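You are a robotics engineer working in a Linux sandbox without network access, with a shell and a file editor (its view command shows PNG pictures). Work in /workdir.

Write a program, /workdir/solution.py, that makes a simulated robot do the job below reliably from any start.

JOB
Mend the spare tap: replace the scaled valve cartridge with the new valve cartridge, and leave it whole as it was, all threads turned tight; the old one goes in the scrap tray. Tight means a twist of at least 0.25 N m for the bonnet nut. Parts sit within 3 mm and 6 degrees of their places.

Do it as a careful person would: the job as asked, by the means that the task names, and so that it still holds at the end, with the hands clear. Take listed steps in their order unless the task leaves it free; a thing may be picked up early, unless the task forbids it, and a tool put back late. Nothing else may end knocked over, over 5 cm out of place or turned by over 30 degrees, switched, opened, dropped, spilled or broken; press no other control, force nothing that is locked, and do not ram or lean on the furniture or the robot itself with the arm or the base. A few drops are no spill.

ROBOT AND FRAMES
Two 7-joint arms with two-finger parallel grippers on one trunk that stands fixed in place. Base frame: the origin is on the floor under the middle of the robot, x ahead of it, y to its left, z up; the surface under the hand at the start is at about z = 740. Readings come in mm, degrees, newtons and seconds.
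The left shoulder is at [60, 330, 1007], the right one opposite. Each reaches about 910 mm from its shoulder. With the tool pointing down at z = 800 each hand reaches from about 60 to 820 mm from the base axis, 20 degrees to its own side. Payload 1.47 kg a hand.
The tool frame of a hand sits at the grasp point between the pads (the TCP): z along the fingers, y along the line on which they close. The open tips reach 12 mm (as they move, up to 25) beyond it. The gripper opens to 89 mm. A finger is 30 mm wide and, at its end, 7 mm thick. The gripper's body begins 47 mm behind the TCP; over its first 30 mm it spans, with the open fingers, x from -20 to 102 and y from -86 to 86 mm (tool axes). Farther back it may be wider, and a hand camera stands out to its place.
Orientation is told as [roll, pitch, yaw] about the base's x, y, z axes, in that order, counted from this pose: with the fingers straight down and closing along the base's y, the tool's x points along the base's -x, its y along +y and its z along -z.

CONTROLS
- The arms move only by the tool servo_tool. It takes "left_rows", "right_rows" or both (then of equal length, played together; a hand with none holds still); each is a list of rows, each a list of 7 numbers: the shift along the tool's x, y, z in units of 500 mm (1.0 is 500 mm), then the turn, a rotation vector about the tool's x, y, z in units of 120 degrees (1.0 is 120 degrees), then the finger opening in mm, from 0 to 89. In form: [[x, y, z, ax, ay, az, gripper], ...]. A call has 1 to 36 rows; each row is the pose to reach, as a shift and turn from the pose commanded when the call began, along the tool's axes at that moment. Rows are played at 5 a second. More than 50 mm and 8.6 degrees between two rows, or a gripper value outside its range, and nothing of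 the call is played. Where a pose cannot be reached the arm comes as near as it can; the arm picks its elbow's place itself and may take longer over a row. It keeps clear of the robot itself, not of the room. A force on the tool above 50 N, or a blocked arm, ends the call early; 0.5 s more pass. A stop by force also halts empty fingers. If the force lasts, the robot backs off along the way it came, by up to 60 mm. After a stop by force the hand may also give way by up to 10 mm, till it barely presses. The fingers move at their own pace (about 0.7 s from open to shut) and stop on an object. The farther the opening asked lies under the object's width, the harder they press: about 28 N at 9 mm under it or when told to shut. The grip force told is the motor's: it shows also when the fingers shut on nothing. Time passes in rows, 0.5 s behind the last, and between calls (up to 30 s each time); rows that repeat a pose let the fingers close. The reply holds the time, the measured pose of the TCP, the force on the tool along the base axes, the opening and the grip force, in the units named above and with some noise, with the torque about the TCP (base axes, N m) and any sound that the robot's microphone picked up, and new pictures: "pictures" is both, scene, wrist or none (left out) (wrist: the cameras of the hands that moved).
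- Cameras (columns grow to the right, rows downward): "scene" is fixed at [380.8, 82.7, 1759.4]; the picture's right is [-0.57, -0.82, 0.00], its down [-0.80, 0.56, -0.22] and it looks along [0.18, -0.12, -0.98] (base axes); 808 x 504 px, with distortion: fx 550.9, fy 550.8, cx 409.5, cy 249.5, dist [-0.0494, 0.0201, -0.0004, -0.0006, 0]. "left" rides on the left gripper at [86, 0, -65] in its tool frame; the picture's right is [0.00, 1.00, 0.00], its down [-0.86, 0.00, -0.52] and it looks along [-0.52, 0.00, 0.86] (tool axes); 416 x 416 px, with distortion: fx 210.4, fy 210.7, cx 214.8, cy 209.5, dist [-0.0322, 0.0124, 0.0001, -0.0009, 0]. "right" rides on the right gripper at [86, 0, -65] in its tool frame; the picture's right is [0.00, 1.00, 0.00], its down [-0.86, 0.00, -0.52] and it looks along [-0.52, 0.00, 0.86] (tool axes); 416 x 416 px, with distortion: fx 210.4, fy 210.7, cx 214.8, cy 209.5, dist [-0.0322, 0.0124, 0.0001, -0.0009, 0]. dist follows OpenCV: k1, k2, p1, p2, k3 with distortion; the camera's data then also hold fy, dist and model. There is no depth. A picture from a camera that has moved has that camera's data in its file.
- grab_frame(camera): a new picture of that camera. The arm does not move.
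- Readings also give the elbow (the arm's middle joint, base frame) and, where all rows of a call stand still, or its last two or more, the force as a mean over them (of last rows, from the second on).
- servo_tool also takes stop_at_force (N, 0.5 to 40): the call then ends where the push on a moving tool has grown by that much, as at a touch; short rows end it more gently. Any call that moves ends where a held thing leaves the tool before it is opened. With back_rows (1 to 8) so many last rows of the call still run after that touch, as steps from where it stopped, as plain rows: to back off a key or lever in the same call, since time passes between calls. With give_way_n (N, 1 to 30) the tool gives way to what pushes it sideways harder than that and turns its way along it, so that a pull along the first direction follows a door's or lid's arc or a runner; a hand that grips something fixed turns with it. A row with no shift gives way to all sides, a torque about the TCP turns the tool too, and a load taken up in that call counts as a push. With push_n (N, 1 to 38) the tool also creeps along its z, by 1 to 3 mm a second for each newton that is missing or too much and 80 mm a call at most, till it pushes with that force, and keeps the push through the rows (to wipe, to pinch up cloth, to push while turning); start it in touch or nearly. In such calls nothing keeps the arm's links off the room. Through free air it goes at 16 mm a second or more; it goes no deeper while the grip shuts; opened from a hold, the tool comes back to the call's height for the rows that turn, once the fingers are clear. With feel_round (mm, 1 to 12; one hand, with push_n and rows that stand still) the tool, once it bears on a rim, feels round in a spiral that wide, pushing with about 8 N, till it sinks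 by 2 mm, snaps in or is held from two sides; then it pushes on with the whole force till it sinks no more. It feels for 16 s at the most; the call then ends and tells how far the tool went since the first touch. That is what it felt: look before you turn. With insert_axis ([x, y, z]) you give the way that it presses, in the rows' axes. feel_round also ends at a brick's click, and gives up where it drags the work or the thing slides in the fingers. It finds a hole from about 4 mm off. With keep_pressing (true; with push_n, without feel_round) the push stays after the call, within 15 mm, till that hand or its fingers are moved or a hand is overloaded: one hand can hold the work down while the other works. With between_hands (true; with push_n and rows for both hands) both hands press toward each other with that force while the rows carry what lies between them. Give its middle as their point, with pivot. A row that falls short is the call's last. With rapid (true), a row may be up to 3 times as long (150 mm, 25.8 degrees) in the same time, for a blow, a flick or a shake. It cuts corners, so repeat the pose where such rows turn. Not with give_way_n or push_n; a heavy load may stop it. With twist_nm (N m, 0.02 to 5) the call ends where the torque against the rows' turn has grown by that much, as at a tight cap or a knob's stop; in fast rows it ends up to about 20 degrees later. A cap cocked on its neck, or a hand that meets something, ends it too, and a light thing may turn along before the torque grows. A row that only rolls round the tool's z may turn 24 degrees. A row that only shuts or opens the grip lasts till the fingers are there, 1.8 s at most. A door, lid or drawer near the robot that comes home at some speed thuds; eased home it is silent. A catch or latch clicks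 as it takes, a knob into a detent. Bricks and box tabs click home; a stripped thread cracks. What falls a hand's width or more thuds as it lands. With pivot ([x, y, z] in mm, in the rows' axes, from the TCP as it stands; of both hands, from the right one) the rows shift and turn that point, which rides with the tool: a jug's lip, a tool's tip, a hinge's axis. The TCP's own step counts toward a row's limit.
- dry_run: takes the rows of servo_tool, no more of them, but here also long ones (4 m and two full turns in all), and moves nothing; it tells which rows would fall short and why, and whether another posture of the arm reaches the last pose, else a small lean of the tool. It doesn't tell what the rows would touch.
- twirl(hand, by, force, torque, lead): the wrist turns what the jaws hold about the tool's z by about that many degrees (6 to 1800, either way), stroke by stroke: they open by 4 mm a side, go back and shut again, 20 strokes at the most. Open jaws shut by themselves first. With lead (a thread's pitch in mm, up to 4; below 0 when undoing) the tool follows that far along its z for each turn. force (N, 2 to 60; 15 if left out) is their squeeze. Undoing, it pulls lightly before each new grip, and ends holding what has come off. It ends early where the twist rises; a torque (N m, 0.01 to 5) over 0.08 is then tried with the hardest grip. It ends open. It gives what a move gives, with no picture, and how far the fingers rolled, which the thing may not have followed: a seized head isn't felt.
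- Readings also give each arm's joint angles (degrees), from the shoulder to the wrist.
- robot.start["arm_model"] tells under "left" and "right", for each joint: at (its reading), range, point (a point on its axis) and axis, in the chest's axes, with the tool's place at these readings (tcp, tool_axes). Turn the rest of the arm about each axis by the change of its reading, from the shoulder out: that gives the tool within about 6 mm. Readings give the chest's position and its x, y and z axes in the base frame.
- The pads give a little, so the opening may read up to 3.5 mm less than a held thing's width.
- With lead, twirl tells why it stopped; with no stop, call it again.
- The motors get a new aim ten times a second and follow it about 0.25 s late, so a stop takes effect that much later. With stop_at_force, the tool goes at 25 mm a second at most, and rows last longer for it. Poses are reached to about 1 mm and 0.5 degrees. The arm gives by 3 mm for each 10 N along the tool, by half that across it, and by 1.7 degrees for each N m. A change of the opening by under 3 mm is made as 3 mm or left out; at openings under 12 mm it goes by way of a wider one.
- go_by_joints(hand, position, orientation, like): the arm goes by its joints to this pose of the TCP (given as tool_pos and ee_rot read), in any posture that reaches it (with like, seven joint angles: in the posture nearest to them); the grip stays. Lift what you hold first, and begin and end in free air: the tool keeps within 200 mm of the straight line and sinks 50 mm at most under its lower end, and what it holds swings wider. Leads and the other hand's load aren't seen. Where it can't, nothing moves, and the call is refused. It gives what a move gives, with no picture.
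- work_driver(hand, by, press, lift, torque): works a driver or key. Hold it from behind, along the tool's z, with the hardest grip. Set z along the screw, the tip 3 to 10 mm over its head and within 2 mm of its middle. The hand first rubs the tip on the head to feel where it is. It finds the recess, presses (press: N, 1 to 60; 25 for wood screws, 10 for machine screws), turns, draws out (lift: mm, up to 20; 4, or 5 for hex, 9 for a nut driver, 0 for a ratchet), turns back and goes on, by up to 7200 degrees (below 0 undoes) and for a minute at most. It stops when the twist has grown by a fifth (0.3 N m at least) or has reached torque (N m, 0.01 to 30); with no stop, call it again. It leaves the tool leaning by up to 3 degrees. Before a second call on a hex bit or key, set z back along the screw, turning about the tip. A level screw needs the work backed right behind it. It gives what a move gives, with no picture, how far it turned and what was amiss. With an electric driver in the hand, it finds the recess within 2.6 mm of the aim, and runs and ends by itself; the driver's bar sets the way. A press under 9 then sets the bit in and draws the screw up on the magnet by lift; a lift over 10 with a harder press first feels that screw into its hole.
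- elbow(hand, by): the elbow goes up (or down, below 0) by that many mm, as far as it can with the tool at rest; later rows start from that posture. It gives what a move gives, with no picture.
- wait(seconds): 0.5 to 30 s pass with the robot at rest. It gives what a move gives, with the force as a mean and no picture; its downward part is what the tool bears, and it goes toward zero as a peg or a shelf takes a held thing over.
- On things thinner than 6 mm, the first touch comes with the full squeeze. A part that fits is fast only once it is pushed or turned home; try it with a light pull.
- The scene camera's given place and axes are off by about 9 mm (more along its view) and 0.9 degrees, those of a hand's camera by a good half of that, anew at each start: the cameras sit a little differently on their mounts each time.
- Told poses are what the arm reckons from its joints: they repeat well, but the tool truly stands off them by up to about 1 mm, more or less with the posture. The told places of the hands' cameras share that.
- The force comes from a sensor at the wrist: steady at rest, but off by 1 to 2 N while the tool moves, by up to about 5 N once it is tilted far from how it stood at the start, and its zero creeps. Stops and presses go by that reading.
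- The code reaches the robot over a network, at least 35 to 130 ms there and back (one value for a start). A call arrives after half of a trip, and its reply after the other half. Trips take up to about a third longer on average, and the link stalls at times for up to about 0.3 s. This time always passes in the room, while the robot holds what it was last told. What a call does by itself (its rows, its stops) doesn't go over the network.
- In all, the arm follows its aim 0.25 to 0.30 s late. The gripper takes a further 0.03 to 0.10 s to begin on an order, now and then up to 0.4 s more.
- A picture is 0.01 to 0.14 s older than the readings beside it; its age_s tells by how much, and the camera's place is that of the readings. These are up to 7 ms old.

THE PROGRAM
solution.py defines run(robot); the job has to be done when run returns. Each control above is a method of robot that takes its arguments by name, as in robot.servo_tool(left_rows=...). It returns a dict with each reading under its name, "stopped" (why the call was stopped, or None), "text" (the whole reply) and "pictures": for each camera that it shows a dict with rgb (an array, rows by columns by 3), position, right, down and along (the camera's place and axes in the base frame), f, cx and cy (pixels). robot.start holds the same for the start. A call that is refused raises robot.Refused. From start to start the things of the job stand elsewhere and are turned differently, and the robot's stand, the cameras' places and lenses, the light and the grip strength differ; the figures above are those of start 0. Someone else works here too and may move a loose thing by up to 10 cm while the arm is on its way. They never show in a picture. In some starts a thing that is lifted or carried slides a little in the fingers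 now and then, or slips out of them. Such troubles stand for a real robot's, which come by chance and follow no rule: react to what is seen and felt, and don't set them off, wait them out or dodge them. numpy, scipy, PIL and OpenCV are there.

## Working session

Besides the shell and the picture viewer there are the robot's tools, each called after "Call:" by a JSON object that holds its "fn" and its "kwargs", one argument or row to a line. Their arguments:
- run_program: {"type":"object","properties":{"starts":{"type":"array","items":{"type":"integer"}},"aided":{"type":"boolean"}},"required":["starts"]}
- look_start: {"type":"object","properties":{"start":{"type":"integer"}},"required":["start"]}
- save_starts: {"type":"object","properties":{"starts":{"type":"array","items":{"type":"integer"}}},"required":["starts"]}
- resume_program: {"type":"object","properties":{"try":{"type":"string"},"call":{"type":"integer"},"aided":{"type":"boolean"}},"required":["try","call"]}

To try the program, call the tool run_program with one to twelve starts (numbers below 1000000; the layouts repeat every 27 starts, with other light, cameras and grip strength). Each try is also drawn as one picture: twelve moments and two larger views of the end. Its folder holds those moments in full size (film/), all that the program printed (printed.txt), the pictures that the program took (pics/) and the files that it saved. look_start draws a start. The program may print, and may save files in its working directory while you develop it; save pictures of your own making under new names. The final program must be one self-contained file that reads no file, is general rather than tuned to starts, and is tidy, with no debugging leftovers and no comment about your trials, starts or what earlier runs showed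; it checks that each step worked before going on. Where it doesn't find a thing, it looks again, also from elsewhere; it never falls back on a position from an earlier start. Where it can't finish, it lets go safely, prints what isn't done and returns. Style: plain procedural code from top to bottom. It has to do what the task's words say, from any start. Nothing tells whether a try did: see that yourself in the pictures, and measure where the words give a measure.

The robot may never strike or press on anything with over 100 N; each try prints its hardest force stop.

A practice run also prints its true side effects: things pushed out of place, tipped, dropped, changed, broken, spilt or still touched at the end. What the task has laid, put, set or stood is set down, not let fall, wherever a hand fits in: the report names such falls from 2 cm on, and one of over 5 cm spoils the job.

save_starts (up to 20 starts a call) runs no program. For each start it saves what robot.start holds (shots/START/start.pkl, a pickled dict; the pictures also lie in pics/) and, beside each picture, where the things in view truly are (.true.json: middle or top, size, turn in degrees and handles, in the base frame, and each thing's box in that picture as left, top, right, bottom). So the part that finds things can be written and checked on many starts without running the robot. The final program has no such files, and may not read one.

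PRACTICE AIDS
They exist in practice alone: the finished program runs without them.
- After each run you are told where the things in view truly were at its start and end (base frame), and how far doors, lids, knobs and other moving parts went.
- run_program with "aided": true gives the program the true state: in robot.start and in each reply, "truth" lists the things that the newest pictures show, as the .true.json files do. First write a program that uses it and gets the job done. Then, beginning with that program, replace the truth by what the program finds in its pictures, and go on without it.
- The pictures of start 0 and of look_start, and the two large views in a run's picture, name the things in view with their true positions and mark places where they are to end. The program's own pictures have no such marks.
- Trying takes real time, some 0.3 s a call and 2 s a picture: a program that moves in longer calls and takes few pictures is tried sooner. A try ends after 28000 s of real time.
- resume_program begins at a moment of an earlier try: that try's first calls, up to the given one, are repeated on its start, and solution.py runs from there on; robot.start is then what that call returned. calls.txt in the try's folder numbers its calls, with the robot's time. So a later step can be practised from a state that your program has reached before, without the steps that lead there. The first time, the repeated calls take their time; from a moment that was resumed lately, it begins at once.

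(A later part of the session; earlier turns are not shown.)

Call:
{"fn": "run_program", "kwargs": {
  "starts": [1000,1001,1002,1003,1004,1005,1006,1007,1008,1009,1010,1011],
  "aided": true
}}

```text
start 1000: the program ran to its end; ended at 32 s after 16 calls; force stops 0; side effects: none; picture: runs/055_start1000/film.png
truly, at the start (base frame, mm): spare tap middle [659.0, -142.0, 845.0], turned -109.0 degrees; new valve cartridge middle [686.0, -407.0, 772.0], turned 97.0 degrees; tap head middle [662.0, -111.0, 827.0], turned -109.0 degrees; scrap top [783.0, 74.0, 744.0], turned -100.0 degrees; spares tray middle [719.0, -433.0, 746.0], turned -83.0 degrees
truly, at the end (base frame, mm): spare tap middle [659.0, -142.0, 845.0], turned -109.0 degrees; new valve cartridge middle [686.0, -407.0, 772.0], turned 97.0 degrees; tap head middle [662.0, -111.0, 827.0], turned -109.0 degrees; scrap top [783.0, 74.0, 744.0], turned -100.0 degrees; spares tray middle [719.0, -433.0, 746.0], turned -83.0 degrees; red tea towel middle [736.0, 276.0, 762.0], its own corners [[776.0, 258.0, 741.0], [831.0, 189.0, 784.0], [676.0, 251.0, 741.0], [737.0, 393.0, 741.0]], 21% lying open
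[#14] Stopped: end of the survey. Not done: find the tap, the scrap tray and the new cartridge; pull the tap head off; unscrew the bonnet nut; pull the old cartridge out; put the old cartridge in the scrap tray; put the new cartridge in; screw the bonnet nut on tight; press the tap head on.

start 1001: the program ran to its end; ended at 36 s after 20 calls; force stops 0; side effects: none; picture: runs/055_start1001/film.png
truly, at the start (base frame, mm): spare tap middle [703.0, -281.0, 845.0], turned -133.0 degrees; new valve cartridge middle [649.0, -518.0, 772.0], turned 88.0 degrees; tap head middle [719.0, -254.0, 827.0], turned -133.0 degrees; scrap top [747.0, -22.0, 744.0], turned -91.0 degrees; red tea towel middle [686.0, 175.0, 762.0], its own corners [[727.0, 157.0, 741.0], [781.0, 88.0, 784.0], [626.0, 151.0, 741.0], [687.0, 292.0, 741.0]], 21% lying open; spares tray middle [678.0, -549.0, 746.0], turned -92.0 degrees; scrap tray middle [747.0, -22.0, 755.0], turned -91.0 degrees
truly, at the end (base frame, mm): spare tap middle [703.0, -281.0, 845.0], turned -133.0 degrees; new valve cartridge middle [649.0, -518.0, 772.0], turned 88.0 degrees; tap head middle [719.0, -254.0, 827.0], turned -133.0 degrees; scrap top [747.0, -22.0, 744.0], turned -91.0 degrees; spares tray middle [678.0, -549.0, 746.0], turned -92.0 degrees; red tea towel middle [686.0, 175.0, 762.0], its own corners [[727.0, 157.0, 741.0], [781.0, 88.0, 784.0], [626.0, 151.0, 741.0], [687.0, 292.0, 741.0]], 21% lying open
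[#17] Stopped: end of the survey. Not done: find the tap, the scrap tray and the new cartridge; pull the tap head off; unscrew the bonnet nut; pull the old cartridge out; put the old cartridge in the scrap tray; put the new cartridge in; screw the bonnet nut on tight; press the tap head on.

start 1002: the program ran to its end; ended at 37 s after 17 calls; force stops 0; side effects: none; picture: runs/055_start1002/film.png
truly, at the start (base frame, mm): spare tap middle [612.0, -83.0, 845.0], turned -82.0 degrees; new valve cartridge middle [681.0, -379.0, 772.0], turned 96.0 degrees; tap head middle [601.0, -54.0, 827.0], turned -82.0 degrees; scrap top [840.0, 88.0, 744.0], turned -87.0 degrees; red tea towel middle [736.0, 326.0, 762.0], its own corners [[776.0, 308.0, 741.0], [831.0, 239.0, 784.0], [676.0, 301.0, 741.0], [737.0, 443.0, 741.0]], 21% lying open
truly, at the end (base frame, mm): spare tap middle [612.0, -83.0, 845.0], turned -82.0 degrees; new valve cartridge middle [681.0, -379.0, 772.0], turned 96.0 degrees; tap head middle [601.0, -54.0, 827.0], turned -82.0 degrees; scrap top [840.0, 88.0, 744.0], turned -87.0 degrees; spares tray middle [714.0, -405.0, 746.0], turned -84.0 degrees; red tea towel middle [736.0, 326.0, 762.0], its own corners [[776.0, 308.0, 741.0], [831.0, 239.0, 784.0], [676.0, 301.0, 741.0], [737.0, 443.0, 741.0]], 21% lying open
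[#15] Stopped: end of the survey. Not done: find the tap, the scrap tray and the new cartridge; pull the tap head off; unscrew the bonnet nut; pull the old cartridge out; put the old cartridge in the scrap tray; put the new cartridge in; screw the bonnet nut on tight; press the tap head on.

start 1003: the program ran to its end; ended at 37 s after 17 calls; force stops 0; side effects: none; picture: runs/055_start1003/film.png
truly, at the start (base frame, mm): spare tap middle [615.0, -29.0, 845.0], turned -75.0 degrees; new valve cartridge middle [594.0, -271.0, 772.0], turned 77.0 degrees; tap head middle [601.0, -2.0, 827.0], turned -75.0 degrees; scrap top [689.0, 193.0, 744.0], turned -114.0 degrees; spares tray middle [616.0, -307.0, 746.0], turned -103.0 degrees
truly, at the end (base frame, mm): spare tap middle [615.0, -29.0, 845.0], turned -75.0 degrees; new valve cartridge middle [594.0, -271.0, 772.0], turned 77.0 degrees; tap head middle [601.0, -2.0, 827.0], turned -75.0 degrees; scrap top [689.0, 193.0, 744.0], turned -114.0 degrees; red tea towel middle [636.0, 426.0, 762.0], its own corners [[676.0, 408.0, 741.0], [731.0, 338.0, 784.0], [576.0, 401.0, 741.0], [636.0, 543.0, 741.0]], 21% lying open; spares tray middle [616.0, -307.0, 746.0], turned -103.0 degrees; scrap tray middle [689.0, 193.0, 755.0], turned -114.0 degrees
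[#15] Stopped: end of the survey. Not done: find the tap, the scrap tray and the new cartridge; pull the tap head off; unscrew the bonnet nut; pull the old cartridge out; put the old cartridge in the scrap tray; put the new cartridge in; screw the bonnet nut on tight; press the tap head on.

start 1004: the program ran to its end; ended at 37 s after 17 calls; force stops 0; side effects: none; picture: runs/055_start1004/film.png
truly, at the start (base frame, mm): spare tap middle [575.0, -98.0, 845.0], turned -48.0 degrees; new valve cartridge middle [700.0, -325.0, 772.0], turned 90.0 degrees; tap head middle [550.0, -80.0, 827.0], turned -48.0 degrees; scrap top [765.0, 140.0, 744.0], turned -76.0 degrees; spares tray middle [730.0, -355.0, 746.0], turned -90.0 degrees
truly, at the end (base frame, mm): spare tap middle [575.0, -98.0, 845.0], turned -48.0 degrees; new valve cartridge middle [700.0, -325.0, 772.0], turned 90.0 degrees; tap head middle [550.0, -80.0, 827.0], turned -48.0 degrees; scrap top [765.0, 140.0, 744.0], turned -76.0 degrees; red tea towel middle [736.0, 376.0, 762.0], its own corners [[776.0, 358.0, 741.0], [831.0, 289.0, 784.0], [676.0, 351.0, 741.0], [736.0, 493.0, 741.0]], 21% lying open; spares tray middle [730.0, -355.0, 746.0], turned -90.0 degrees
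[#14] Stopped: end of the survey. Not done: find the tap, the scrap tray and the new cartridge; pull the tap head off; unscrew the bonnet nut; pull the old cartridge out; put the old cartridge in the scrap tray; put the new cartridge in; screw the bonnet nut on tight; press the tap head on.

start 1005: the program ran to its end; ended at 38 s after 18 calls; force stops 0; side effects: none; picture: runs/055_start1005/film.png
truly, at the start (base frame, mm): spare tap middle [706.0, -120.0, 845.0], turned -82.0 degrees; new valve cartridge middle [679.0, -362.0, 772.0], turned 91.0 degrees; tap head middle [695.0, -91.0, 827.0], turned -82.0 degrees; scrap top [710.0, 94.0, 744.0], turned -79.0 degrees
truly, at the end (base frame, mm): spare tap middle [706.0, -120.0, 845.0], turned -82.0 degrees; new valve cartridge middle [679.0, -362.0, 772.0], turned 91.0 degrees; tap head middle [695.0, -91.0, 827.0], turned -82.0 degrees; scrap top [710.0, 94.0, 744.0], turned -79.0 degrees; spares tray middle [709.0, -392.0, 746.0], turned -89.0 degrees; red tea towel middle [736.0, 326.0, 762.0], its own corners [[776.0, 308.0, 741.0], [831.0, 239.0, 784.0], [676.0, 301.0, 741.0], [737.0, 443.0, 741.0]], 21% lying open
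[#16] Stopped: end of the survey. Not done: find the tap, the scrap tray and the new cartridge; pull the tap head off; unscrew the bonnet nut; pull the old cartridge out; put the old cartridge in the scrap tray; put the new cartridge in; screw the bonnet nut on tight; press the tap head on.

start 1006: the program ran to its end; ended at 19 s after 10 calls; force stops 0; side effects: none; picture: runs/055_start1006/film.png
truly, at the start (base frame, mm): spare tap middle [560.0, -165.0, 845.0], turned -91.0 degrees; new valve cartridge middle [635.0, -423.0, 772.0], turned 95.0 degrees; tap head middle [554.0, -135.0, 827.0], turned -91.0 degrees; scrap top [770.0, 70.0, 744.0], turned -83.0 degrees
truly, at the end (base frame, mm): spare tap middle [560.0, -165.0, 845.0], turned -91.0 degrees; new valve cartridge middle [635.0, -423.0, 772.0], turned 95.0 degrees; tap head middle [554.0, -135.0, 827.0], turned -91.0 degrees; scrap top [770.0, 70.0, 744.0], turned -83.0 degrees; spares tray middle [667.0, -450.0, 746.0], turned -85.0 degrees; red tea towel middle [686.0, 276.0, 762.0], its own corners [[726.0, 258.0, 741.0], [781.0, 189.0, 784.0], [626.0, 251.0, 741.0], [687.0, 393.0, 741.0]], 21% lying open
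[#8] Stopped: the left camera does not show the fingers. Not done: find the tap, the scrap tray and the new cartridge; pull the tap head off; unscrew the bonnet nut; pull the old cartridge out; put the old cartridge in the scrap tray; put the new cartridge in; screw the bonnet nut on tight; press the tap head on.

start 1007: the program ran to its end; ended at 36 s after 17 calls; force stops 0; side effects: none; picture: runs/055_start1007/film.png
truly, at the start (base frame, mm): spare tap middle [644.0, -148.0, 845.0], turned -106.0 degrees; new valve cartridge middle [697.0, -380.0, 772.0], turned 84.0 degrees; tap head middle [646.0, -118.0, 827.0], turned -106.0 degrees; scrap top [729.0, 77.0, 744.0], turned -114.0 degrees
truly, at the end (base frame, mm): spare tap middle [644.0, -148.0, 845.0], turned -106.0 degrees; new valve cartridge middle [697.0, -380.0, 772.0], turned 84.0 degrees; tap head middle [646.0, -118.0, 827.0], turned -106.0 degrees; scrap top [729.0, 77.0, 744.0], turned -114.0 degrees; spares tray middle [723.0, -413.0, 746.0], turned -96.0 degrees; red tea towel middle [736.0, 326.0, 762.0], its own corners [[776.0, 308.0, 741.0], [831.0, 239.0, 784.0], [676.0, 301.0, 741.0], [737.0, 443.0, 741.0]], 21% lying open
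[#15] Stopped: end of the survey. Not done: find the tap, the scrap tray and the new cartridge; pull the tap head off; unscrew the bonnet nut; pull the old cartridge out; put the old cartridge in the scrap tray; put the new cartridge in; screw the bonnet nut on tight; press the tap head on.

start 1008: the program ran to its end; ended at 39 s after 19 calls; force stops 0; side effects: none; picture: runs/055_start1008/film.png
truly, at the start (base frame, mm): spare tap middle [600.0, -39.0, 845.0], turned -140.0 degrees; new valve cartridge middle [629.0, -310.0, 772.0], turned 81.0 degrees; tap head middle [619.0, -15.0, 827.0], turned -140.0 degrees; scrap top [665.0, 151.0, 744.0], turned -87.0 degrees; scrap tray middle [665.0, 151.0, 755.0], turned -87.0 degrees; spares tray middle [654.0, -344.0, 746.0], turned -99.0 degrees; red tea towel middle [686.0, 376.0, 762.0], its own corners [[726.0, 358.0, 741.0], [781.0, 289.0, 784.0], [626.0, 351.0, 741.0], [686.0, 493.0, 741.0]], 21% lying open
truly, at the end (base frame, mm): spare tap middle [600.0, -39.0, 845.0], turned -140.0 degrees; new valve cartridge middle [629.0, -310.0, 772.0], turned 81.0 degrees; tap head middle [619.0, -15.0, 827.0], turned -140.0 degrees; scrap top [665.0, 151.0, 744.0], turned -87.0 degrees; red tea towel middle [686.0, 376.0, 762.0], its own corners [[726.0, 358.0, 741.0], [781.0, 289.0, 784.0], [626.0, 351.0, 741.0], [686.0, 493.0, 741.0]], 21% lying open; spares tray middle [654.0, -344.0, 746.0], turned -99.0 degrees
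[#16] Stopped: end of the survey. Not done: find the tap, the scrap tray and the new cartridge; pull the tap head off; unscrew the bonnet nut; pull the old cartridge out; put the old cartridge in the scrap tray; put the new cartridge in; screw the bonnet nut on tight; press the tap head on.

start 1009: the program ran to its end; ended at 37 s after 19 calls; force stops 0; side effects: none; picture: runs/055_start1009/film.png
truly, at the start (base frame, mm): spare tap middle [685.0, -178.0, 845.0], turned -114.0 degrees; new valve cartridge middle [643.0, -401.0, 772.0], turned 84.0 degrees; tap head middle [691.0, -148.0, 827.0], turned -114.0 degrees; scrap top [614.0, 85.0, 744.0], turned -111.0 degrees
truly, at the end (base frame, mm): spare tap middle [685.0, -178.0, 845.0], turned -114.0 degrees; new valve cartridge middle [643.0, -401.0, 772.0], turned 84.0 degrees; tap head middle [691.0, -148.0, 827.0], turned -114.0 degrees; scrap top [614.0, 85.0, 744.0], turned -111.0 degrees; spares tray middle [669.0, -434.0, 746.0], turned -96.0 degrees; red tea towel middle [686.0, 276.0, 762.0], its own corners [[726.0, 258.0, 741.0], [781.0, 189.0, 784.0], [626.0, 251.0, 741.0], [687.0, 393.0, 741.0]], 21% lying open
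[#17] Stopped: end of the survey. Not done: find the tap, the scrap tray and the new cartridge; pull the tap head off; unscrew the bonnet nut; pull the old cartridge out; put the old cartridge in the scrap tray; put the new cartridge in; screw the bonnet nut on tight; press the tap head on.

start 1010: the program ran to its end; ended at 37 s after 18 calls; force stops 0; side effects: none; picture: runs/055_start1010/film.png
truly, at the start (base frame, mm): spare tap middle [679.0, 31.0, 845.0], turned -109.0 degrees; new valve cartridge middle [727.0, -220.0, 772.0], turned 105.0 degrees; tap head middle [683.0, 61.0, 827.0], turned -109.0 degrees; scrap top [819.0, 284.0, 744.0], turned -88.0 degrees; spares tray middle [764.0, -242.0, 746.0], turned -75.0 degrees
truly, at the end (base frame, mm): spare tap middle [679.0, 31.0, 845.0], turned -109.0 degrees; new valve cartridge middle [727.0, -220.0, 772.0], turned 105.0 degrees; tap head middle [683.0, 61.0, 827.0], turned -109.0 degrees; scrap top [819.0, 284.0, 744.0], turned -88.0 degrees; red tea towel middle [786.0, 476.0, 762.0], its own corners [[826.0, 458.0, 741.0], [881.0, 389.0, 784.0], [726.0, 451.0, 741.0], [786.0, 593.0, 741.0]], 21% lying open
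[#16] Stopped: end of the survey. Not done: find the tap, the scrap tray and the new cartridge; pull the tap head off; unscrew the bonnet nut; pull the old cartridge out; put the old cartridge in the scrap tray; put the new cartridge in; screw the bonnet nut on tight; press the tap head on.

start 1011: the program ran to its end; ended at 37 s after 18 calls; force stops 0; side effects: none; picture: runs/055_start1011/film.png
truly, at the start (base frame, mm): spare tap middle [647.0, -99.0, 845.0], turned -78.0 degrees; new valve cartridge middle [642.0, -350.0, 772.0], turned 87.0 degrees; tap head middle [635.0, -71.0, 827.0], turned -78.0 degrees; scrap top [694.0, 136.0, 744.0], turned -106.0 degrees; scrap tray middle [694.0, 136.0, 755.0], turned -106.0 degrees; red tea towel middle [686.0, 326.0, 762.0], its own corners [[726.0, 308.0, 741.0], [781.0, 239.0, 784.0], [626.0, 301.0, 741.0], [687.0, 443.0, 741.0]], 21% lying open
truly, at the end (base frame, mm): spare tap middle [647.0, -99.0, 845.0], turned -78.0 degrees; new valve cartridge middle [642.0, -350.0, 772.0], turned 87.0 degrees; tap head middle [635.0, -71.0, 827.0], turned -78.0 degrees; scrap top [694.0, 136.0, 744.0], turned -106.0 degrees; spares tray middle [671.0, -381.0, 746.0], turned -93.0 degrees; red tea towel middle [686.0, 326.0, 762.0], its own corners [[726.0, 308.0, 741.0], [781.0, 239.0, 784.0], [626.0, 301.0, 741.0], [687.0, 443.0, 741.0]], 21% lying open
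[#16] Stopped: end of the survey. Not done: find the tap, the scrap tray and the new cartridge; pull the tap head off; unscrew the bonnet nut; pull the old cartridge out; put the old cartridge in the scrap tray; put the new cartridge in; screw the bonnet nut on tight; press the tap head on.
```

Call:
{"fn": "run_program", "kwargs": {
  "starts": [1012,1013,1014,1015,1016,1017,1018,1019,1020,1021,1022,1023],
  "aided": true
}}

```text
start 1012: the program ran to its end; ended at 36 s after 16 calls; force stops 0; side effects: none; picture: runs/056_start1012/film.png
truly, at the start (base frame, mm): spare tap middle [602.0, -75.0, 845.0], turned -95.0 degrees; new valve cartridge middle [677.0, -303.0, 772.0], turned 89.0 degrees; tap head middle [598.0, -44.0, 827.0], turned -95.0 degrees; scrap top [676.0, 165.0, 744.0], turned -65.0 degrees
truly, at the end (base frame, mm): spare tap middle [602.0, -75.0, 845.0], turned -95.0 degrees; new valve cartridge middle [677.0, -303.0, 772.0], turned 89.0 degrees; tap head middle [598.0, -44.0, 827.0], turned -95.0 degrees; scrap top [676.0, 165.0, 744.0], turned -65.0 degrees; red tea towel middle [736.0, 375.0, 762.0], its own corners [[777.0, 357.0, 741.0], [831.0, 288.0, 784.0], [676.0, 351.0, 741.0], [737.0, 492.0, 741.0]], 21% lying open; spares tray middle [706.0, -334.0, 746.0], turned -91.0 degrees
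[#14] Stopped: end of the survey. Not done: find the tap, the scrap tray and the new cartridge; pull the tap head off; unscrew the bonnet nut; pull the old cartridge out; put the old cartridge in the scrap tray; put the new cartridge in; screw the bonnet nut on tight; press the tap head on.

start 1013: the program ran to its end; ended at 36 s after 16 calls; force stops 0; side effects: none; picture: runs/056_start1013/film.png
truly, at the start (base frame, mm): spare tap middle [672.0, -69.0, 845.0], turned -62.0 degrees; new valve cartridge middle [748.0, -316.0, 772.0], turned 83.0 degrees; tap head middle [653.0, -45.0, 827.0], turned -62.0 degrees; scrap top [773.0, 141.0, 744.0], turned -67.0 degrees
truly, at the end (base frame, mm): spare tap middle [672.0, -69.0, 845.0], turned -62.0 degrees; new valve cartridge middle [748.0, -316.0, 772.0], turned 83.0 degrees; tap head middle [653.0, -45.0, 827.0], turned -62.0 degrees; scrap top [773.0, 141.0, 744.0], turned -67.0 degrees; red tea towel middle [786.0, 375.0, 762.0], its own corners [[827.0, 357.0, 741.0], [881.0, 288.0, 784.0], [726.0, 351.0, 741.0], [787.0, 492.0, 741.0]], 21% lying open; spares tray middle [775.0, -349.0, 746.0], turned -97.0 degrees
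[#14] Stopped: end of the survey. Not done: find the tap, the scrap tray and the new cartridge; pull the tap head off; unscrew the bonnet nut; pull the old cartridge out; put the old cartridge in the scrap tray; put the new cartridge in; screw the bonnet nut on tight; press the tap head on.

start 1014: the program ran to its end; ended at 37 s after 18 calls; force stops 0; side effects: none; picture: runs/056_start1014/film.png
truly, at the start (base frame, mm): spare tap middle [588.0, -37.0, 845.0], turned -89.0 degrees; new valve cartridge middle [680.0, -254.0, 772.0], turned 81.0 degrees; tap head middle [581.0, -7.0, 827.0], turned -89.0 degrees; scrap top [725.0, 231.0, 744.0], turned -79.0 degrees; scrap tray middle [725.0, 231.0, 755.0], turned -79.0 degrees
truly, at the end (base frame, mm): spare tap middle [588.0, -37.0, 845.0], turned -89.0 degrees; new valve cartridge middle [680.0, -254.0, 772.0], turned 81.0 degrees; tap head middle [581.0, -7.0, 827.0], turned -89.0 degrees; scrap top [725.0, 231.0, 744.0], turned -79.0 degrees; red tea towel middle [736.0, 426.0, 762.0], its own corners [[776.0, 408.0, 741.0], [831.0, 339.0, 784.0], [676.0, 401.0, 741.0], [736.0, 543.0, 741.0]], 21% lying open; spares tray middle [705.0, -288.0, 746.0], turned -99.0 degrees; scrap tray middle [725.0, 231.0, 755.0], turned -79.0 degrees
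[#16] Stopped: end of the survey. Not done: find the tap, the scrap tray and the new cartridge; pull the tap head off; unscrew the bonnet nut; pull the old cartridge out; put the old cartridge in the scrap tray; put the new cartridge in; screw the bonnet nut on tight; press the tap head on.

start 1015: the program ran to its end; ended at 38 s after 18 calls; force stops 0; side effects: none; picture: runs/056_start1015/film.png
truly, at the start (base frame, mm): spare tap middle [644.0, 15.0, 845.0], turned -95.0 degrees; new valve cartridge middle [596.0, -271.0, 772.0], turned 76.0 degrees; tap head middle [640.0, 46.0, 827.0], turned -95.0 degrees; scrap top [661.0, 206.0, 744.0], turned -98.0 degrees; spares tray middle [618.0, -308.0, 746.0], turned -104.0 degrees
truly, at the end (base frame, mm): spare tap middle [644.0, 15.0, 845.0], turned -95.0 degrees; new valve cartridge middle [596.0, -271.0, 772.0], turned 76.0 degrees; tap head middle [640.0, 46.0, 827.0], turned -95.0 degrees; scrap top [661.0, 206.0, 744.0], turned -98.0 degrees; red tea towel middle [636.0, 425.0, 762.0], its own corners [[677.0, 407.0, 741.0], [731.0, 338.0, 784.0], [576.0, 401.0, 741.0], [637.0, 542.0, 741.0]], 21% lying open; spares tray middle [618.0, -308.0, 746.0], turned -104.0 degrees; scrap tray middle [661.0, 206.0, 755.0], turned -98.0 degrees
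[#16] Stopped: end of the survey. Not done: find the tap, the scrap tray and the new cartridge; pull the tap head off; unscrew the bonnet nut; pull the old cartridge out; put the old cartridge in the scrap tray; put the new cartridge in; screw the bonnet nut on tight; press the tap head on.

start 1016: the program ran to its end; ended at 37 s after 18 calls; force stops 0; side effects: none; picture: runs/056_start1016/film.png
truly, at the start (base frame, mm): spare tap middle [680.0, -44.0, 845.0], turned -104.0 degrees; new valve cartridge middle [644.0, -308.0, 772.0], turned 93.0 degrees; tap head middle [681.0, -13.0, 827.0], turned -104.0 degrees; scrap top [610.0, 163.0, 744.0], turned -116.0 degrees; scrap tray middle [610.0, 163.0, 755.0], turned -116.0 degrees; spares tray middle [675.0, -336.0, 746.0], turned -87.0 degrees
truly, at the end (base frame, mm): spare tap middle [680.0, -44.0, 845.0], turned -104.0 degrees; new valve cartridge middle [644.0, -308.0, 772.0], turned 93.0 degrees; tap head middle [681.0, -13.0, 827.0], turned -104.0 degrees; scrap top [610.0, 163.0, 744.0], turned -116.0 degrees; red tea towel middle [686.0, 376.0, 762.0], its own corners [[726.0, 358.0, 741.0], [781.0, 289.0, 784.0], [626.0, 351.0, 741.0], [686.0, 493.0, 741.0]], 21% lying open; spares tray middle [675.0, -336.0, 746.0], turned -87.0 degrees
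[#15] Stopped: end of the survey. Not done: find the tap, the scrap tray and the new cartridge; pull the tap head off; unscrew the bonnet nut; pull the old cartridge out; put the old cartridge in the scrap tray; put the new cartridge in; screw the bonnet nut on tight; press the tap head on.

start 1017: the program ran to its end; ended at 39 s after 19 calls; force stops 0; side effects: none; picture: runs/056_start1017/film.png
truly, at the start (base frame, mm): spare tap middle [621.0, -177.0, 845.0], turned -74.0 degrees; new valve cartridge middle [700.0, -375.0, 772.0], turned 90.0 degrees; tap head middle [607.0, -150.0, 827.0], turned -74.0 degrees; scrap top [714.0, 107.0, 744.0], turned -82.0 degrees; spares tray middle [730.0, -405.0, 746.0], turned -90.0 degrees
truly, at the end (base frame, mm): spare tap middle [621.0, -177.0, 845.0], turned -74.0 degrees; new valve cartridge middle [700.0, -375.0, 772.0], turned 90.0 degrees; tap head middle [607.0, -150.0, 827.0], turned -74.0 degrees; scrap top [714.0, 107.0, 744.0], turned -82.0 degrees; spares tray middle [730.0, -405.0, 746.0], turned -90.0 degrees; red tea towel middle [736.0, 326.0, 762.0], its own corners [[776.0, 308.0, 741.0], [831.0, 239.0, 784.0], [676.0, 301.0, 741.0], [737.0, 443.0, 741.0]], 21% lying open
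[#16] Stopped: end of the survey. Not done: find the tap, the scrap tray and the new cartridge; pull the tap head off; unscrew the bonnet nut; pull the old cartridge out; put the old cartridge in the scrap tray; put the new cartridge in; screw the bonnet nut on tight; press the tap head on.

start 1018: the program ran to its end; ended at 37 s after 18 calls; force stops 0; side effects: none; picture: runs/056_start1018/film.png
truly, at the start (base frame, mm): spare tap middle [585.0, -4.0, 845.0], turned -102.0 degrees; new valve cartridge middle [673.0, -279.0, 772.0], turned 95.0 degrees; tap head middle [585.0, 27.0, 827.0], turned -102.0 degrees; scrap top [747.0, 209.0, 744.0], turned -118.0 degrees
truly, at the end (base frame, mm): spare tap middle [585.0, -4.0, 845.0], turned -102.0 degrees; new valve cartridge middle [673.0, -279.0, 772.0], turned 95.0 degrees; tap head middle [585.0, 27.0, 827.0], turned -102.0 degrees; scrap top [747.0, 209.0, 744.0], turned -118.0 degrees; red tea towel middle [736.0, 426.0, 762.0], its own corners [[776.0, 408.0, 741.0], [831.0, 339.0, 784.0], [676.0, 401.0, 741.0], [736.0, 543.0, 741.0]], 21% lying open; spares tray middle [706.0, -306.0, 746.0], turned -85.0 degrees
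[#15] Stopped: end of the survey. Not done: find the tap, the scrap tray and the new cartridge; pull the tap head off; unscrew the bonnet nut; pull the old cartridge out; put the old cartridge in the scrap tray; put the new cartridge in; screw the bonnet nut on tight; press the tap head on.

start 1019: the program ran to its end; ended at 38 s after 18 calls; force stops 0; side effects: none; picture: runs/056_start1019/film.png
truly, at the start (base frame, mm): spare tap middle [601.0, 73.0, 845.0], turned -92.0 degrees; new valve cartridge middle [634.0, -224.0, 772.0], turned 78.0 degrees; tap head middle [596.0, 103.0, 827.0], turned -92.0 degrees; scrap top [617.0, 268.0, 744.0], turned -78.0 degrees; scrap tray middle [617.0, 268.0, 755.0], turned -78.0 degrees
truly, at the end (base frame, mm): spare tap middle [601.0, 73.0, 845.0], turned -92.0 degrees; new valve cartridge middle [634.0, -224.0, 772.0], turned 78.0 degrees; tap head middle [596.0, 103.0, 827.0], turned -92.0 degrees; scrap top [617.0, 268.0, 744.0], turned -78.0 degrees; red tea towel middle [686.0, 475.0, 762.0], its own corners [[727.0, 457.0, 741.0], [781.0, 388.0, 784.0], [626.0, 451.0, 741.0], [687.0, 592.0, 741.0]], 21% lying open; scrap tray middle [617.0, 268.0, 755.0], turned -78.0 degrees; spares tray middle [657.0, -260.0, 746.0], turned -102.0 degrees
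[#15] Stopped: end of the survey. Not done: find the tap, the scrap tray and the new cartridge; pull the tap head off; unscrew the bonnet nut; pull the old cartridge out; put the old cartridge in the scrap tray; put the new cartridge in; screw the bonnet nut on tight; press the tap head on.

start 1020: the program ran to its end; ended at 38 s after 18 calls; force stops 0; side effects: none; picture: runs/056_start1020/film.png
truly, at the start (base frame, mm): spare tap middle [626.0, -120.0, 845.0], turned -103.0 degrees; new valve cartridge middle [624.0, -375.0, 772.0], turned 91.0 degrees; tap head middle [626.0, -90.0, 827.0], turned -103.0 degrees; scrap top [671.0, 79.0, 744.0], turned -78.0 degrees; spares tray middle [654.0, -404.0, 746.0], turned -89.0 degrees
truly, at the end (base frame, mm): spare tap middle [626.0, -120.0, 845.0], turned -103.0 degrees; new valve cartridge middle [624.0, -375.0, 772.0], turned 91.0 degrees; tap head middle [626.0, -90.0, 827.0], turned -103.0 degrees; scrap top [671.0, 79.0, 744.0], turned -78.0 degrees; spares tray middle [654.0, -404.0, 746.0], turned -89.0 degrees; red tea towel middle [686.0, 326.0, 762.0], its own corners [[726.0, 308.0, 741.0], [781.0, 239.0, 784.0], [626.0, 301.0, 741.0], [687.0, 443.0, 741.0]], 21% lying open
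[#15] Stopped: end of the survey. Not done: find the tap, the scrap tray and the new cartridge; pull the tap head off; unscrew the bonnet nut; pull the old cartridge out; put the old cartridge in the scrap tray; put the new cartridge in; screw the bonnet nut on tight; press the tap head on.

start 1021: the program ran to its end; ended at 36 s after 16 calls; force stops 0; side effects: none; picture: runs/056_start1021/film.png
truly, at the start (base frame, mm): spare tap middle [628.0, -3.0, 845.0], turned -66.0 degrees; new valve cartridge middle [676.0, -264.0, 772.0], turned 86.0 degrees; tap head middle [610.0, 22.0, 827.0], turned -66.0 degrees; scrap top [838.0, 192.0, 744.0], turned -95.0 degrees
truly, at the end (base frame, mm): spare tap middle [628.0, -3.0, 845.0], turned -66.0 degrees; new valve cartridge middle [676.0, -264.0, 772.0], turned 86.0 degrees; tap head middle [610.0, 22.0, 827.0], turned -66.0 degrees; scrap top [838.0, 192.0, 744.0], turned -95.0 degrees; red tea towel middle [736.0, 425.0, 762.0], its own corners [[777.0, 407.0, 741.0], [831.0, 338.0, 784.0], [676.0, 401.0, 741.0], [737.0, 542.0, 741.0]], 21% lying open; spares tray middle [703.0, -296.0, 746.0], turned -94.0 degrees
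[#14] Stopped: end of the survey. Not done: find the tap, the scrap tray and the new cartridge; pull the tap head off; unscrew the bonnet nut; pull the old cartridge out; put the old cartridge in the scrap tray; put the new cartridge in; screw the bonnet nut on tight; press the tap head on.

start 1022: the program ran to its end; ended at 38 s after 19 calls; force stops 0; side effects: none; picture: runs/056_start1022/film.png
truly, at the start (base frame, mm): spare tap middle [616.0, -180.0, 845.0], turned -40.0 degrees; new valve cartridge middle [643.0, -419.0, 772.0], turned 100.0 degrees; tap head middle [589.0, -165.0, 827.0], turned -40.0 degrees; scrap top [681.0, 51.0, 744.0], turned -65.0 degrees; scrap tray middle [681.0, 51.0, 755.0], turned -65.0 degrees
truly, at the end (base frame, mm): spare tap middle [616.0, -180.0, 845.0], turned -40.0 degrees; new valve cartridge middle [643.0, -419.0, 772.0], turned 100.0 degrees; tap head middle [589.0, -165.0, 827.0], turned -40.0 degrees; scrap top [681.0, 51.0, 744.0], turned -65.0 degrees; spares tray middle [677.0, -443.0, 746.0], turned -80.0 degrees; red tea towel middle [686.0, 276.0, 762.0], its own corners [[726.0, 258.0, 741.0], [781.0, 189.0, 784.0], [626.0, 251.0, 741.0], [687.0, 393.0, 741.0]], 21% lying open
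[#16] Stopped: end of the survey. Not done: find the tap, the scrap tray and the new cartridge; pull the tap head off; unscrew the bonnet nut; pull the old cartridge out; put the old cartridge in the scrap tray; put the new cartridge in; screw the bonnet nut on tight; press the tap head on.

start 1023: the program ran to its end; ended at 36 s after 17 calls; force stops 0; side effects: none; picture: runs/056_start1023/film.png
truly, at the start (base frame, mm): spare tap middle [700.0, -138.0, 845.0], turned -101.0 degrees; new valve cartridge middle [627.0, -368.0, 772.0], turned 88.0 degrees; tap head middle [699.0, -107.0, 827.0], turned -101.0 degrees; scrap top [678.0, 120.0, 744.0], turned -90.0 degrees
truly, at the end (base frame, mm): spare tap middle [700.0, -138.0, 845.0], turned -101.0 degrees; new valve cartridge middle [627.0, -368.0, 772.0], turned 88.0 degrees; tap head middle [699.0, -107.0, 827.0], turned -101.0 degrees; scrap top [678.0, 120.0, 744.0], turned -90.0 degrees; spares tray middle [656.0, -399.0, 746.0], turned -92.0 degrees; red tea towel middle [686.0, 326.0, 762.0], its own corners [[726.0, 308.0, 741.0], [781.0, 239.0, 784.0], [626.0, 301.0, 741.0], [687.0, 443.0, 741.0]], 21% lying open
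[#15] Stopped: end of the survey. Not done: find the tap, the scrap tray and the new cartridge; pull the tap head off; unscrew the bonnet nut; pull the old cartridge out; put the old cartridge in the scrap tray; put the new cartridge in; screw the bonnet nut on tight; press the tap head on.
```

Call:
{"fn": "run_program", "kwargs": {
  "starts": [1024,1025,1026,1030,327,333],
  "aided": true
}}

```text
start 1024: the program ran to its end; ended at 35 s after 16 calls; force stops 0; side effects: none; picture: runs/057_start1024/film.png
truly, at the start (base frame, mm): spare tap middle [519.0, -23.0, 845.0], turned -84.0 degrees; new valve cartridge middle [589.0, -275.0, 772.0], turned 84.0 degrees; tap head middle [509.0, 6.0, 827.0], turned -84.0 degrees; scrap top [592.0, 214.0, 744.0], turned -69.0 degrees; scrap tray middle [592.0, 214.0, 755.0], turned -69.0 degrees
truly, at the end (base frame, mm): spare tap middle [519.0, -23.0, 845.0], turned -84.0 degrees; new valve cartridge middle [589.0, -275.0, 772.0], turned 84.0 degrees; tap head middle [509.0, 6.0, 827.0], turned -84.0 degrees; scrap top [592.0, 214.0, 744.0], turned -69.0 degrees; red tea towel middle [636.0, 426.0, 762.0], its own corners [[676.0, 408.0, 741.0], [731.0, 338.0, 784.0], [576.0, 401.0, 741.0], [636.0, 543.0, 741.0]], 21% lying open; spares tray middle [616.0, -308.0, 746.0], turned -96.0 degrees; scrap tray middle [592.0, 214.0, 755.0], turned -69.0 degrees
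[#13] Stopped: end of the survey. Not done: find the tap, the scrap tray and the new cartridge; pull the tap head off; unscrew the bonnet nut; pull the old cartridge out; put the old cartridge in the scrap tray; put the new cartridge in; screw the bonnet nut on tight; press the tap head on.

start 1025: the program ran to its end; ended at 38 s after 18 calls; force stops 0; side effects: none; picture: runs/057_start1025/film.png
truly, at the start (base frame, mm): spare tap middle [548.0, -3.0, 845.0], turned -57.0 degrees; new valve cartridge middle [585.0, -275.0, 772.0], turned 90.0 degrees; tap head middle [526.0, 19.0, 827.0], turned -57.0 degrees; scrap top [713.0, 221.0, 744.0], turned -126.0 degrees; spares tray middle [615.0, -305.0, 746.0], turned -90.0 degrees
truly, at the end (base frame, mm): spare tap middle [548.0, -3.0, 845.0], turned -57.0 degrees; new valve cartridge middle [585.0, -275.0, 772.0], turned 90.0 degrees; tap head middle [526.0, 19.0, 827.0], turned -57.0 degrees; scrap top [713.0, 221.0, 744.0], turned -126.0 degrees; red tea towel middle [636.0, 426.0, 762.0], its own corners [[676.0, 408.0, 741.0], [731.0, 338.0, 784.0], [576.0, 401.0, 741.0], [636.0, 543.0, 741.0]], 21% lying open; spares tray middle [615.0, -305.0, 746.0], turned -90.0 degrees; scrap tray middle [713.0, 221.0, 755.0], turned -126.0 degrees
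[#15] Stopped: end of the survey. Not done: find the tap, the scrap tray and the new cartridge; pull the tap head off; unscrew the bonnet nut; pull the old cartridge out; put the old cartridge in the scrap tray; put the new cartridge in; screw the bonnet nut on tight; press the tap head on.

start 1026: the program ran to its end; ended at 35 s after 16 calls; force stops 0; side effects: none; picture: runs/057_start1026/film.png
truly, at the start (base frame, mm): spare tap middle [472.0, -13.0, 845.0], turned -128.0 degrees; new valve cartridge middle [593.0, -256.0, 772.0], turned 80.0 degrees; tap head middle [486.0, 15.0, 827.0], turned -128.0 degrees; scrap top [670.0, 215.0, 744.0], turned -70.0 degrees; spares tray middle [617.0, -291.0, 746.0], turned -100.0 degrees
truly, at the end (base frame, mm): spare tap middle [472.0, -13.0, 845.0], turned -128.0 degrees; new valve cartridge middle [593.0, -256.0, 772.0], turned 80.0 degrees; tap head middle [486.0, 15.0, 827.0], turned -128.0 degrees; scrap top [670.0, 215.0, 744.0], turned -70.0 degrees; red tea towel middle [636.0, 426.0, 762.0], its own corners [[676.0, 408.0, 741.0], [731.0, 338.0, 784.0], [576.0, 401.0, 741.0], [636.0, 543.0, 741.0]], 21% lying open; spares tray middle [617.0, -291.0, 746.0], turned -100.0 degrees; scrap tray middle [670.0, 215.0, 755.0], turned -70.0 degrees
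[#14] Stopped: end of the survey. Not done: find the tap, the scrap tray and the new cartridge; pull the tap head off; unscrew the bonnet nut; pull the old cartridge out; put the old cartridge in the scrap tray; put the new cartridge in; screw the bonnet nut on tight; press the tap head on.

start 1030: the program ran to its end; ended at 37 s after 17 calls; force stops 0; side effects: none; picture: runs/057_start1030/film.png
truly, at the start (base frame, mm): spare tap middle [615.0, -29.0, 845.0], turned -75.0 degrees; new valve cartridge middle [594.0, -271.0, 772.0], turned 77.0 degrees; tap head middle [601.0, -2.0, 827.0], turned -75.0 degrees; scrap top [689.0, 193.0, 744.0], turned -114.0 degrees; spares tray middle [616.0, -307.0, 746.0], turned -103.0 degrees; scrap tray middle [689.0, 193.0, 755.0], turned -114.0 degrees
truly, at the end (base frame, mm): spare tap middle [615.0, -29.0, 845.0], turned -75.0 degrees; new valve cartridge middle [594.0, -271.0, 772.0], turned 77.0 degrees; tap head middle [601.0, -2.0, 827.0], turned -75.0 degrees; scrap top [689.0, 193.0, 744.0], turned -114.0 degrees; red tea towel middle [636.0, 426.0, 762.0], its own corners [[676.0, 408.0, 741.0], [731.0, 338.0, 784.0], [576.0, 401.0, 741.0], [636.0, 543.0, 741.0]], 21% lying open; spares tray middle [616.0, -307.0, 746.0], turned -103.0 degrees
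[#15] Stopped: end of the survey. Not done: find the tap, the scrap tray and the new cartridge; pull the tap head off; unscrew the bonnet nut; pull the old cartridge out; put the old cartridge in the scrap tray; put the new cartridge in; screw the bonnet nut on tight; press the tap head on.

start 327: the program ran to its end; ended at 38 s after 19 calls; force stops 0; side effects: none; picture: runs/057_start327/film.png
truly, at the start (base frame, mm): spare tap middle [612.0, -83.0, 845.0], turned -82.0 degrees; new valve cartridge middle [681.0, -379.0, 772.0], turned 96.0 degrees; tap head middle [601.0, -54.0, 827.0], turned -82.0 degrees; scrap top [840.0, 88.0, 744.0], turned -87.0 degrees
truly, at the end (base frame, mm): spare tap middle [612.0, -83.0, 845.0], turned -82.0 degrees; new valve cartridge middle [681.0, -379.0, 772.0], turned 96.0 degrees; tap head middle [601.0, -54.0, 827.0], turned -82.0 degrees; scrap top [840.0, 88.0, 744.0], turned -87.0 degrees; spares tray middle [714.0, -405.0, 746.0], turned -84.0 degrees; red tea towel middle [736.0, 326.0, 762.0], its own corners [[776.0, 308.0, 741.0], [831.0, 239.0, 784.0], [676.0, 301.0, 741.0], [737.0, 443.0, 741.0]], 21% lying open
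[#16] Stopped: end of the survey. Not done: find the tap, the scrap tray and the new cartridge; pull the tap head off; unscrew the bonnet nut; pull the old cartridge out; put the old cartridge in the scrap tray; put the new cartridge in; screw the bonnet nut on tight; press the tap head on.

start 333: the program ran to its end; ended at 37 s after 18 calls; force stops 0; side effects: none; picture: runs/057_start333/film.png
truly, at the start (base frame, mm): spare tap middle [600.0, -39.0, 845.0], turned -140.0 degrees; new valve cartridge middle [629.0, -310.0, 772.0], turned 81.0 degrees; tap head middle [619.0, -15.0, 827.0], turned -140.0 degrees; scrap top [665.0, 151.0, 744.0], turned -87.0 degrees; spares tray middle [654.0, -344.0, 746.0], turned -99.0 degrees
truly, at the end (base frame, mm): spare tap middle [600.0, -39.0, 845.0], turned -140.0 degrees; new valve cartridge middle [629.0, -310.0, 772.0], turned 81.0 degrees; tap head middle [619.0, -15.0, 827.0], turned -140.0 degrees; scrap top [665.0, 151.0, 744.0], turned -87.0 degrees; red tea towel middle [686.0, 376.0, 762.0], its own corners [[726.0, 358.0, 741.0], [781.0, 289.0, 784.0], [626.0, 351.0, 741.0], [686.0, 493.0, 741.0]], 21% lying open; spares tray middle [654.0, -344.0, 746.0], turned -99.0 degrees
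[#15] Stopped: end of the survey. Not done: find the tap, the scrap tray and the new cartridge; pull the tap head off; unscrew the bonnet nut; pull the old cartridge out; put the old cartridge in the scrap tray; put the new cartridge in; screw the bonnet nut on tight; press the tap head on.
```

```bash
cd /workdir; cp dev/final_v2.py solution.py; ls runs/052_start327/; export OMP_NUM_THREADS=1 OPENBLAS_NUM_THREADS=1; for k in 004 005 006; do timeout 180 python3 dev/b4.py $(ls runs/05[012]*/${k}_*overviews*.pkl) | sed 's/-overviews//' | cut -c1-19,35-130; echo; done
```

```text
ls: cannot access 'runs/052_start327/': No such file or directory
ls: cannot access 'runs/05[012]*/004_*overviews*.pkl': No such file or directory
ls: cannot access 'runs/05[012]*/005_*overviews*.pkl': No such file or directory
ls: cannot access 'runs/05[012]*/006_*overviews*.pkl': No such file or directory
```

```bash
cd /workdir; ls dev; ls runs | tail -40; wc -l dev/p*.py
```

```text
a1.py
a2.py
b1.py
b2.py
b3.pkl
b3.py
b4.py
build.sh
cam.py
e1.py
e10.py
e11.py
e12.py
e2.py
e3.py
e4.py
e5.py
e6.py
e7.py
e8.py
e9.py
ed.py
final_v1.py
final_v2.py
g1.py
g2.py
g3.py
g4.py
g5.py
hf.py
hooks.py
hooks_aim.py
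hooks_crowd.py
hooks_cycle.py
hooks_drop.py
hooks_near.py
hooks_slide.py
hooks_survey.py
hooks_twist.py
lib.py
main.py
mont.py
p1_old.py
p1_see.py
p2_move.py
p3_job.py
rv.py
sc.py
seg.sh
show.sh
st.py
t1.py
t10.py
t2.py
t3.py
t4.py
t5.py
t6.py
t7.py
t8.py
t9.py
truth.py
x1.py
048_start329
048_start330
048_start331
049_start332
049_start333
049_start334
049_start335
049_start336
049_start337
049_start338
055_start1000
055_start1001
055_start1002
055_start1003
055_start1004
055_start1005
055_start1006
055_start1007
055_start1008
055_start1009
055_start1010
055_start1011
056_start1012
056_start1013
056_start1014
056_start1015
056_start1016
056_start1017
056_start1018
056_start1019
056_start1020
056_start1021
056_start1022
056_start1023
057_start1024
057_start1025
057_start1026
057_start1030
057_start327
057_start333
  251 dev/p1_old.py
  254 dev/p1_see.py
  445 dev/p2_move.py
  582 dev/p3_job.py
 1532 total
```

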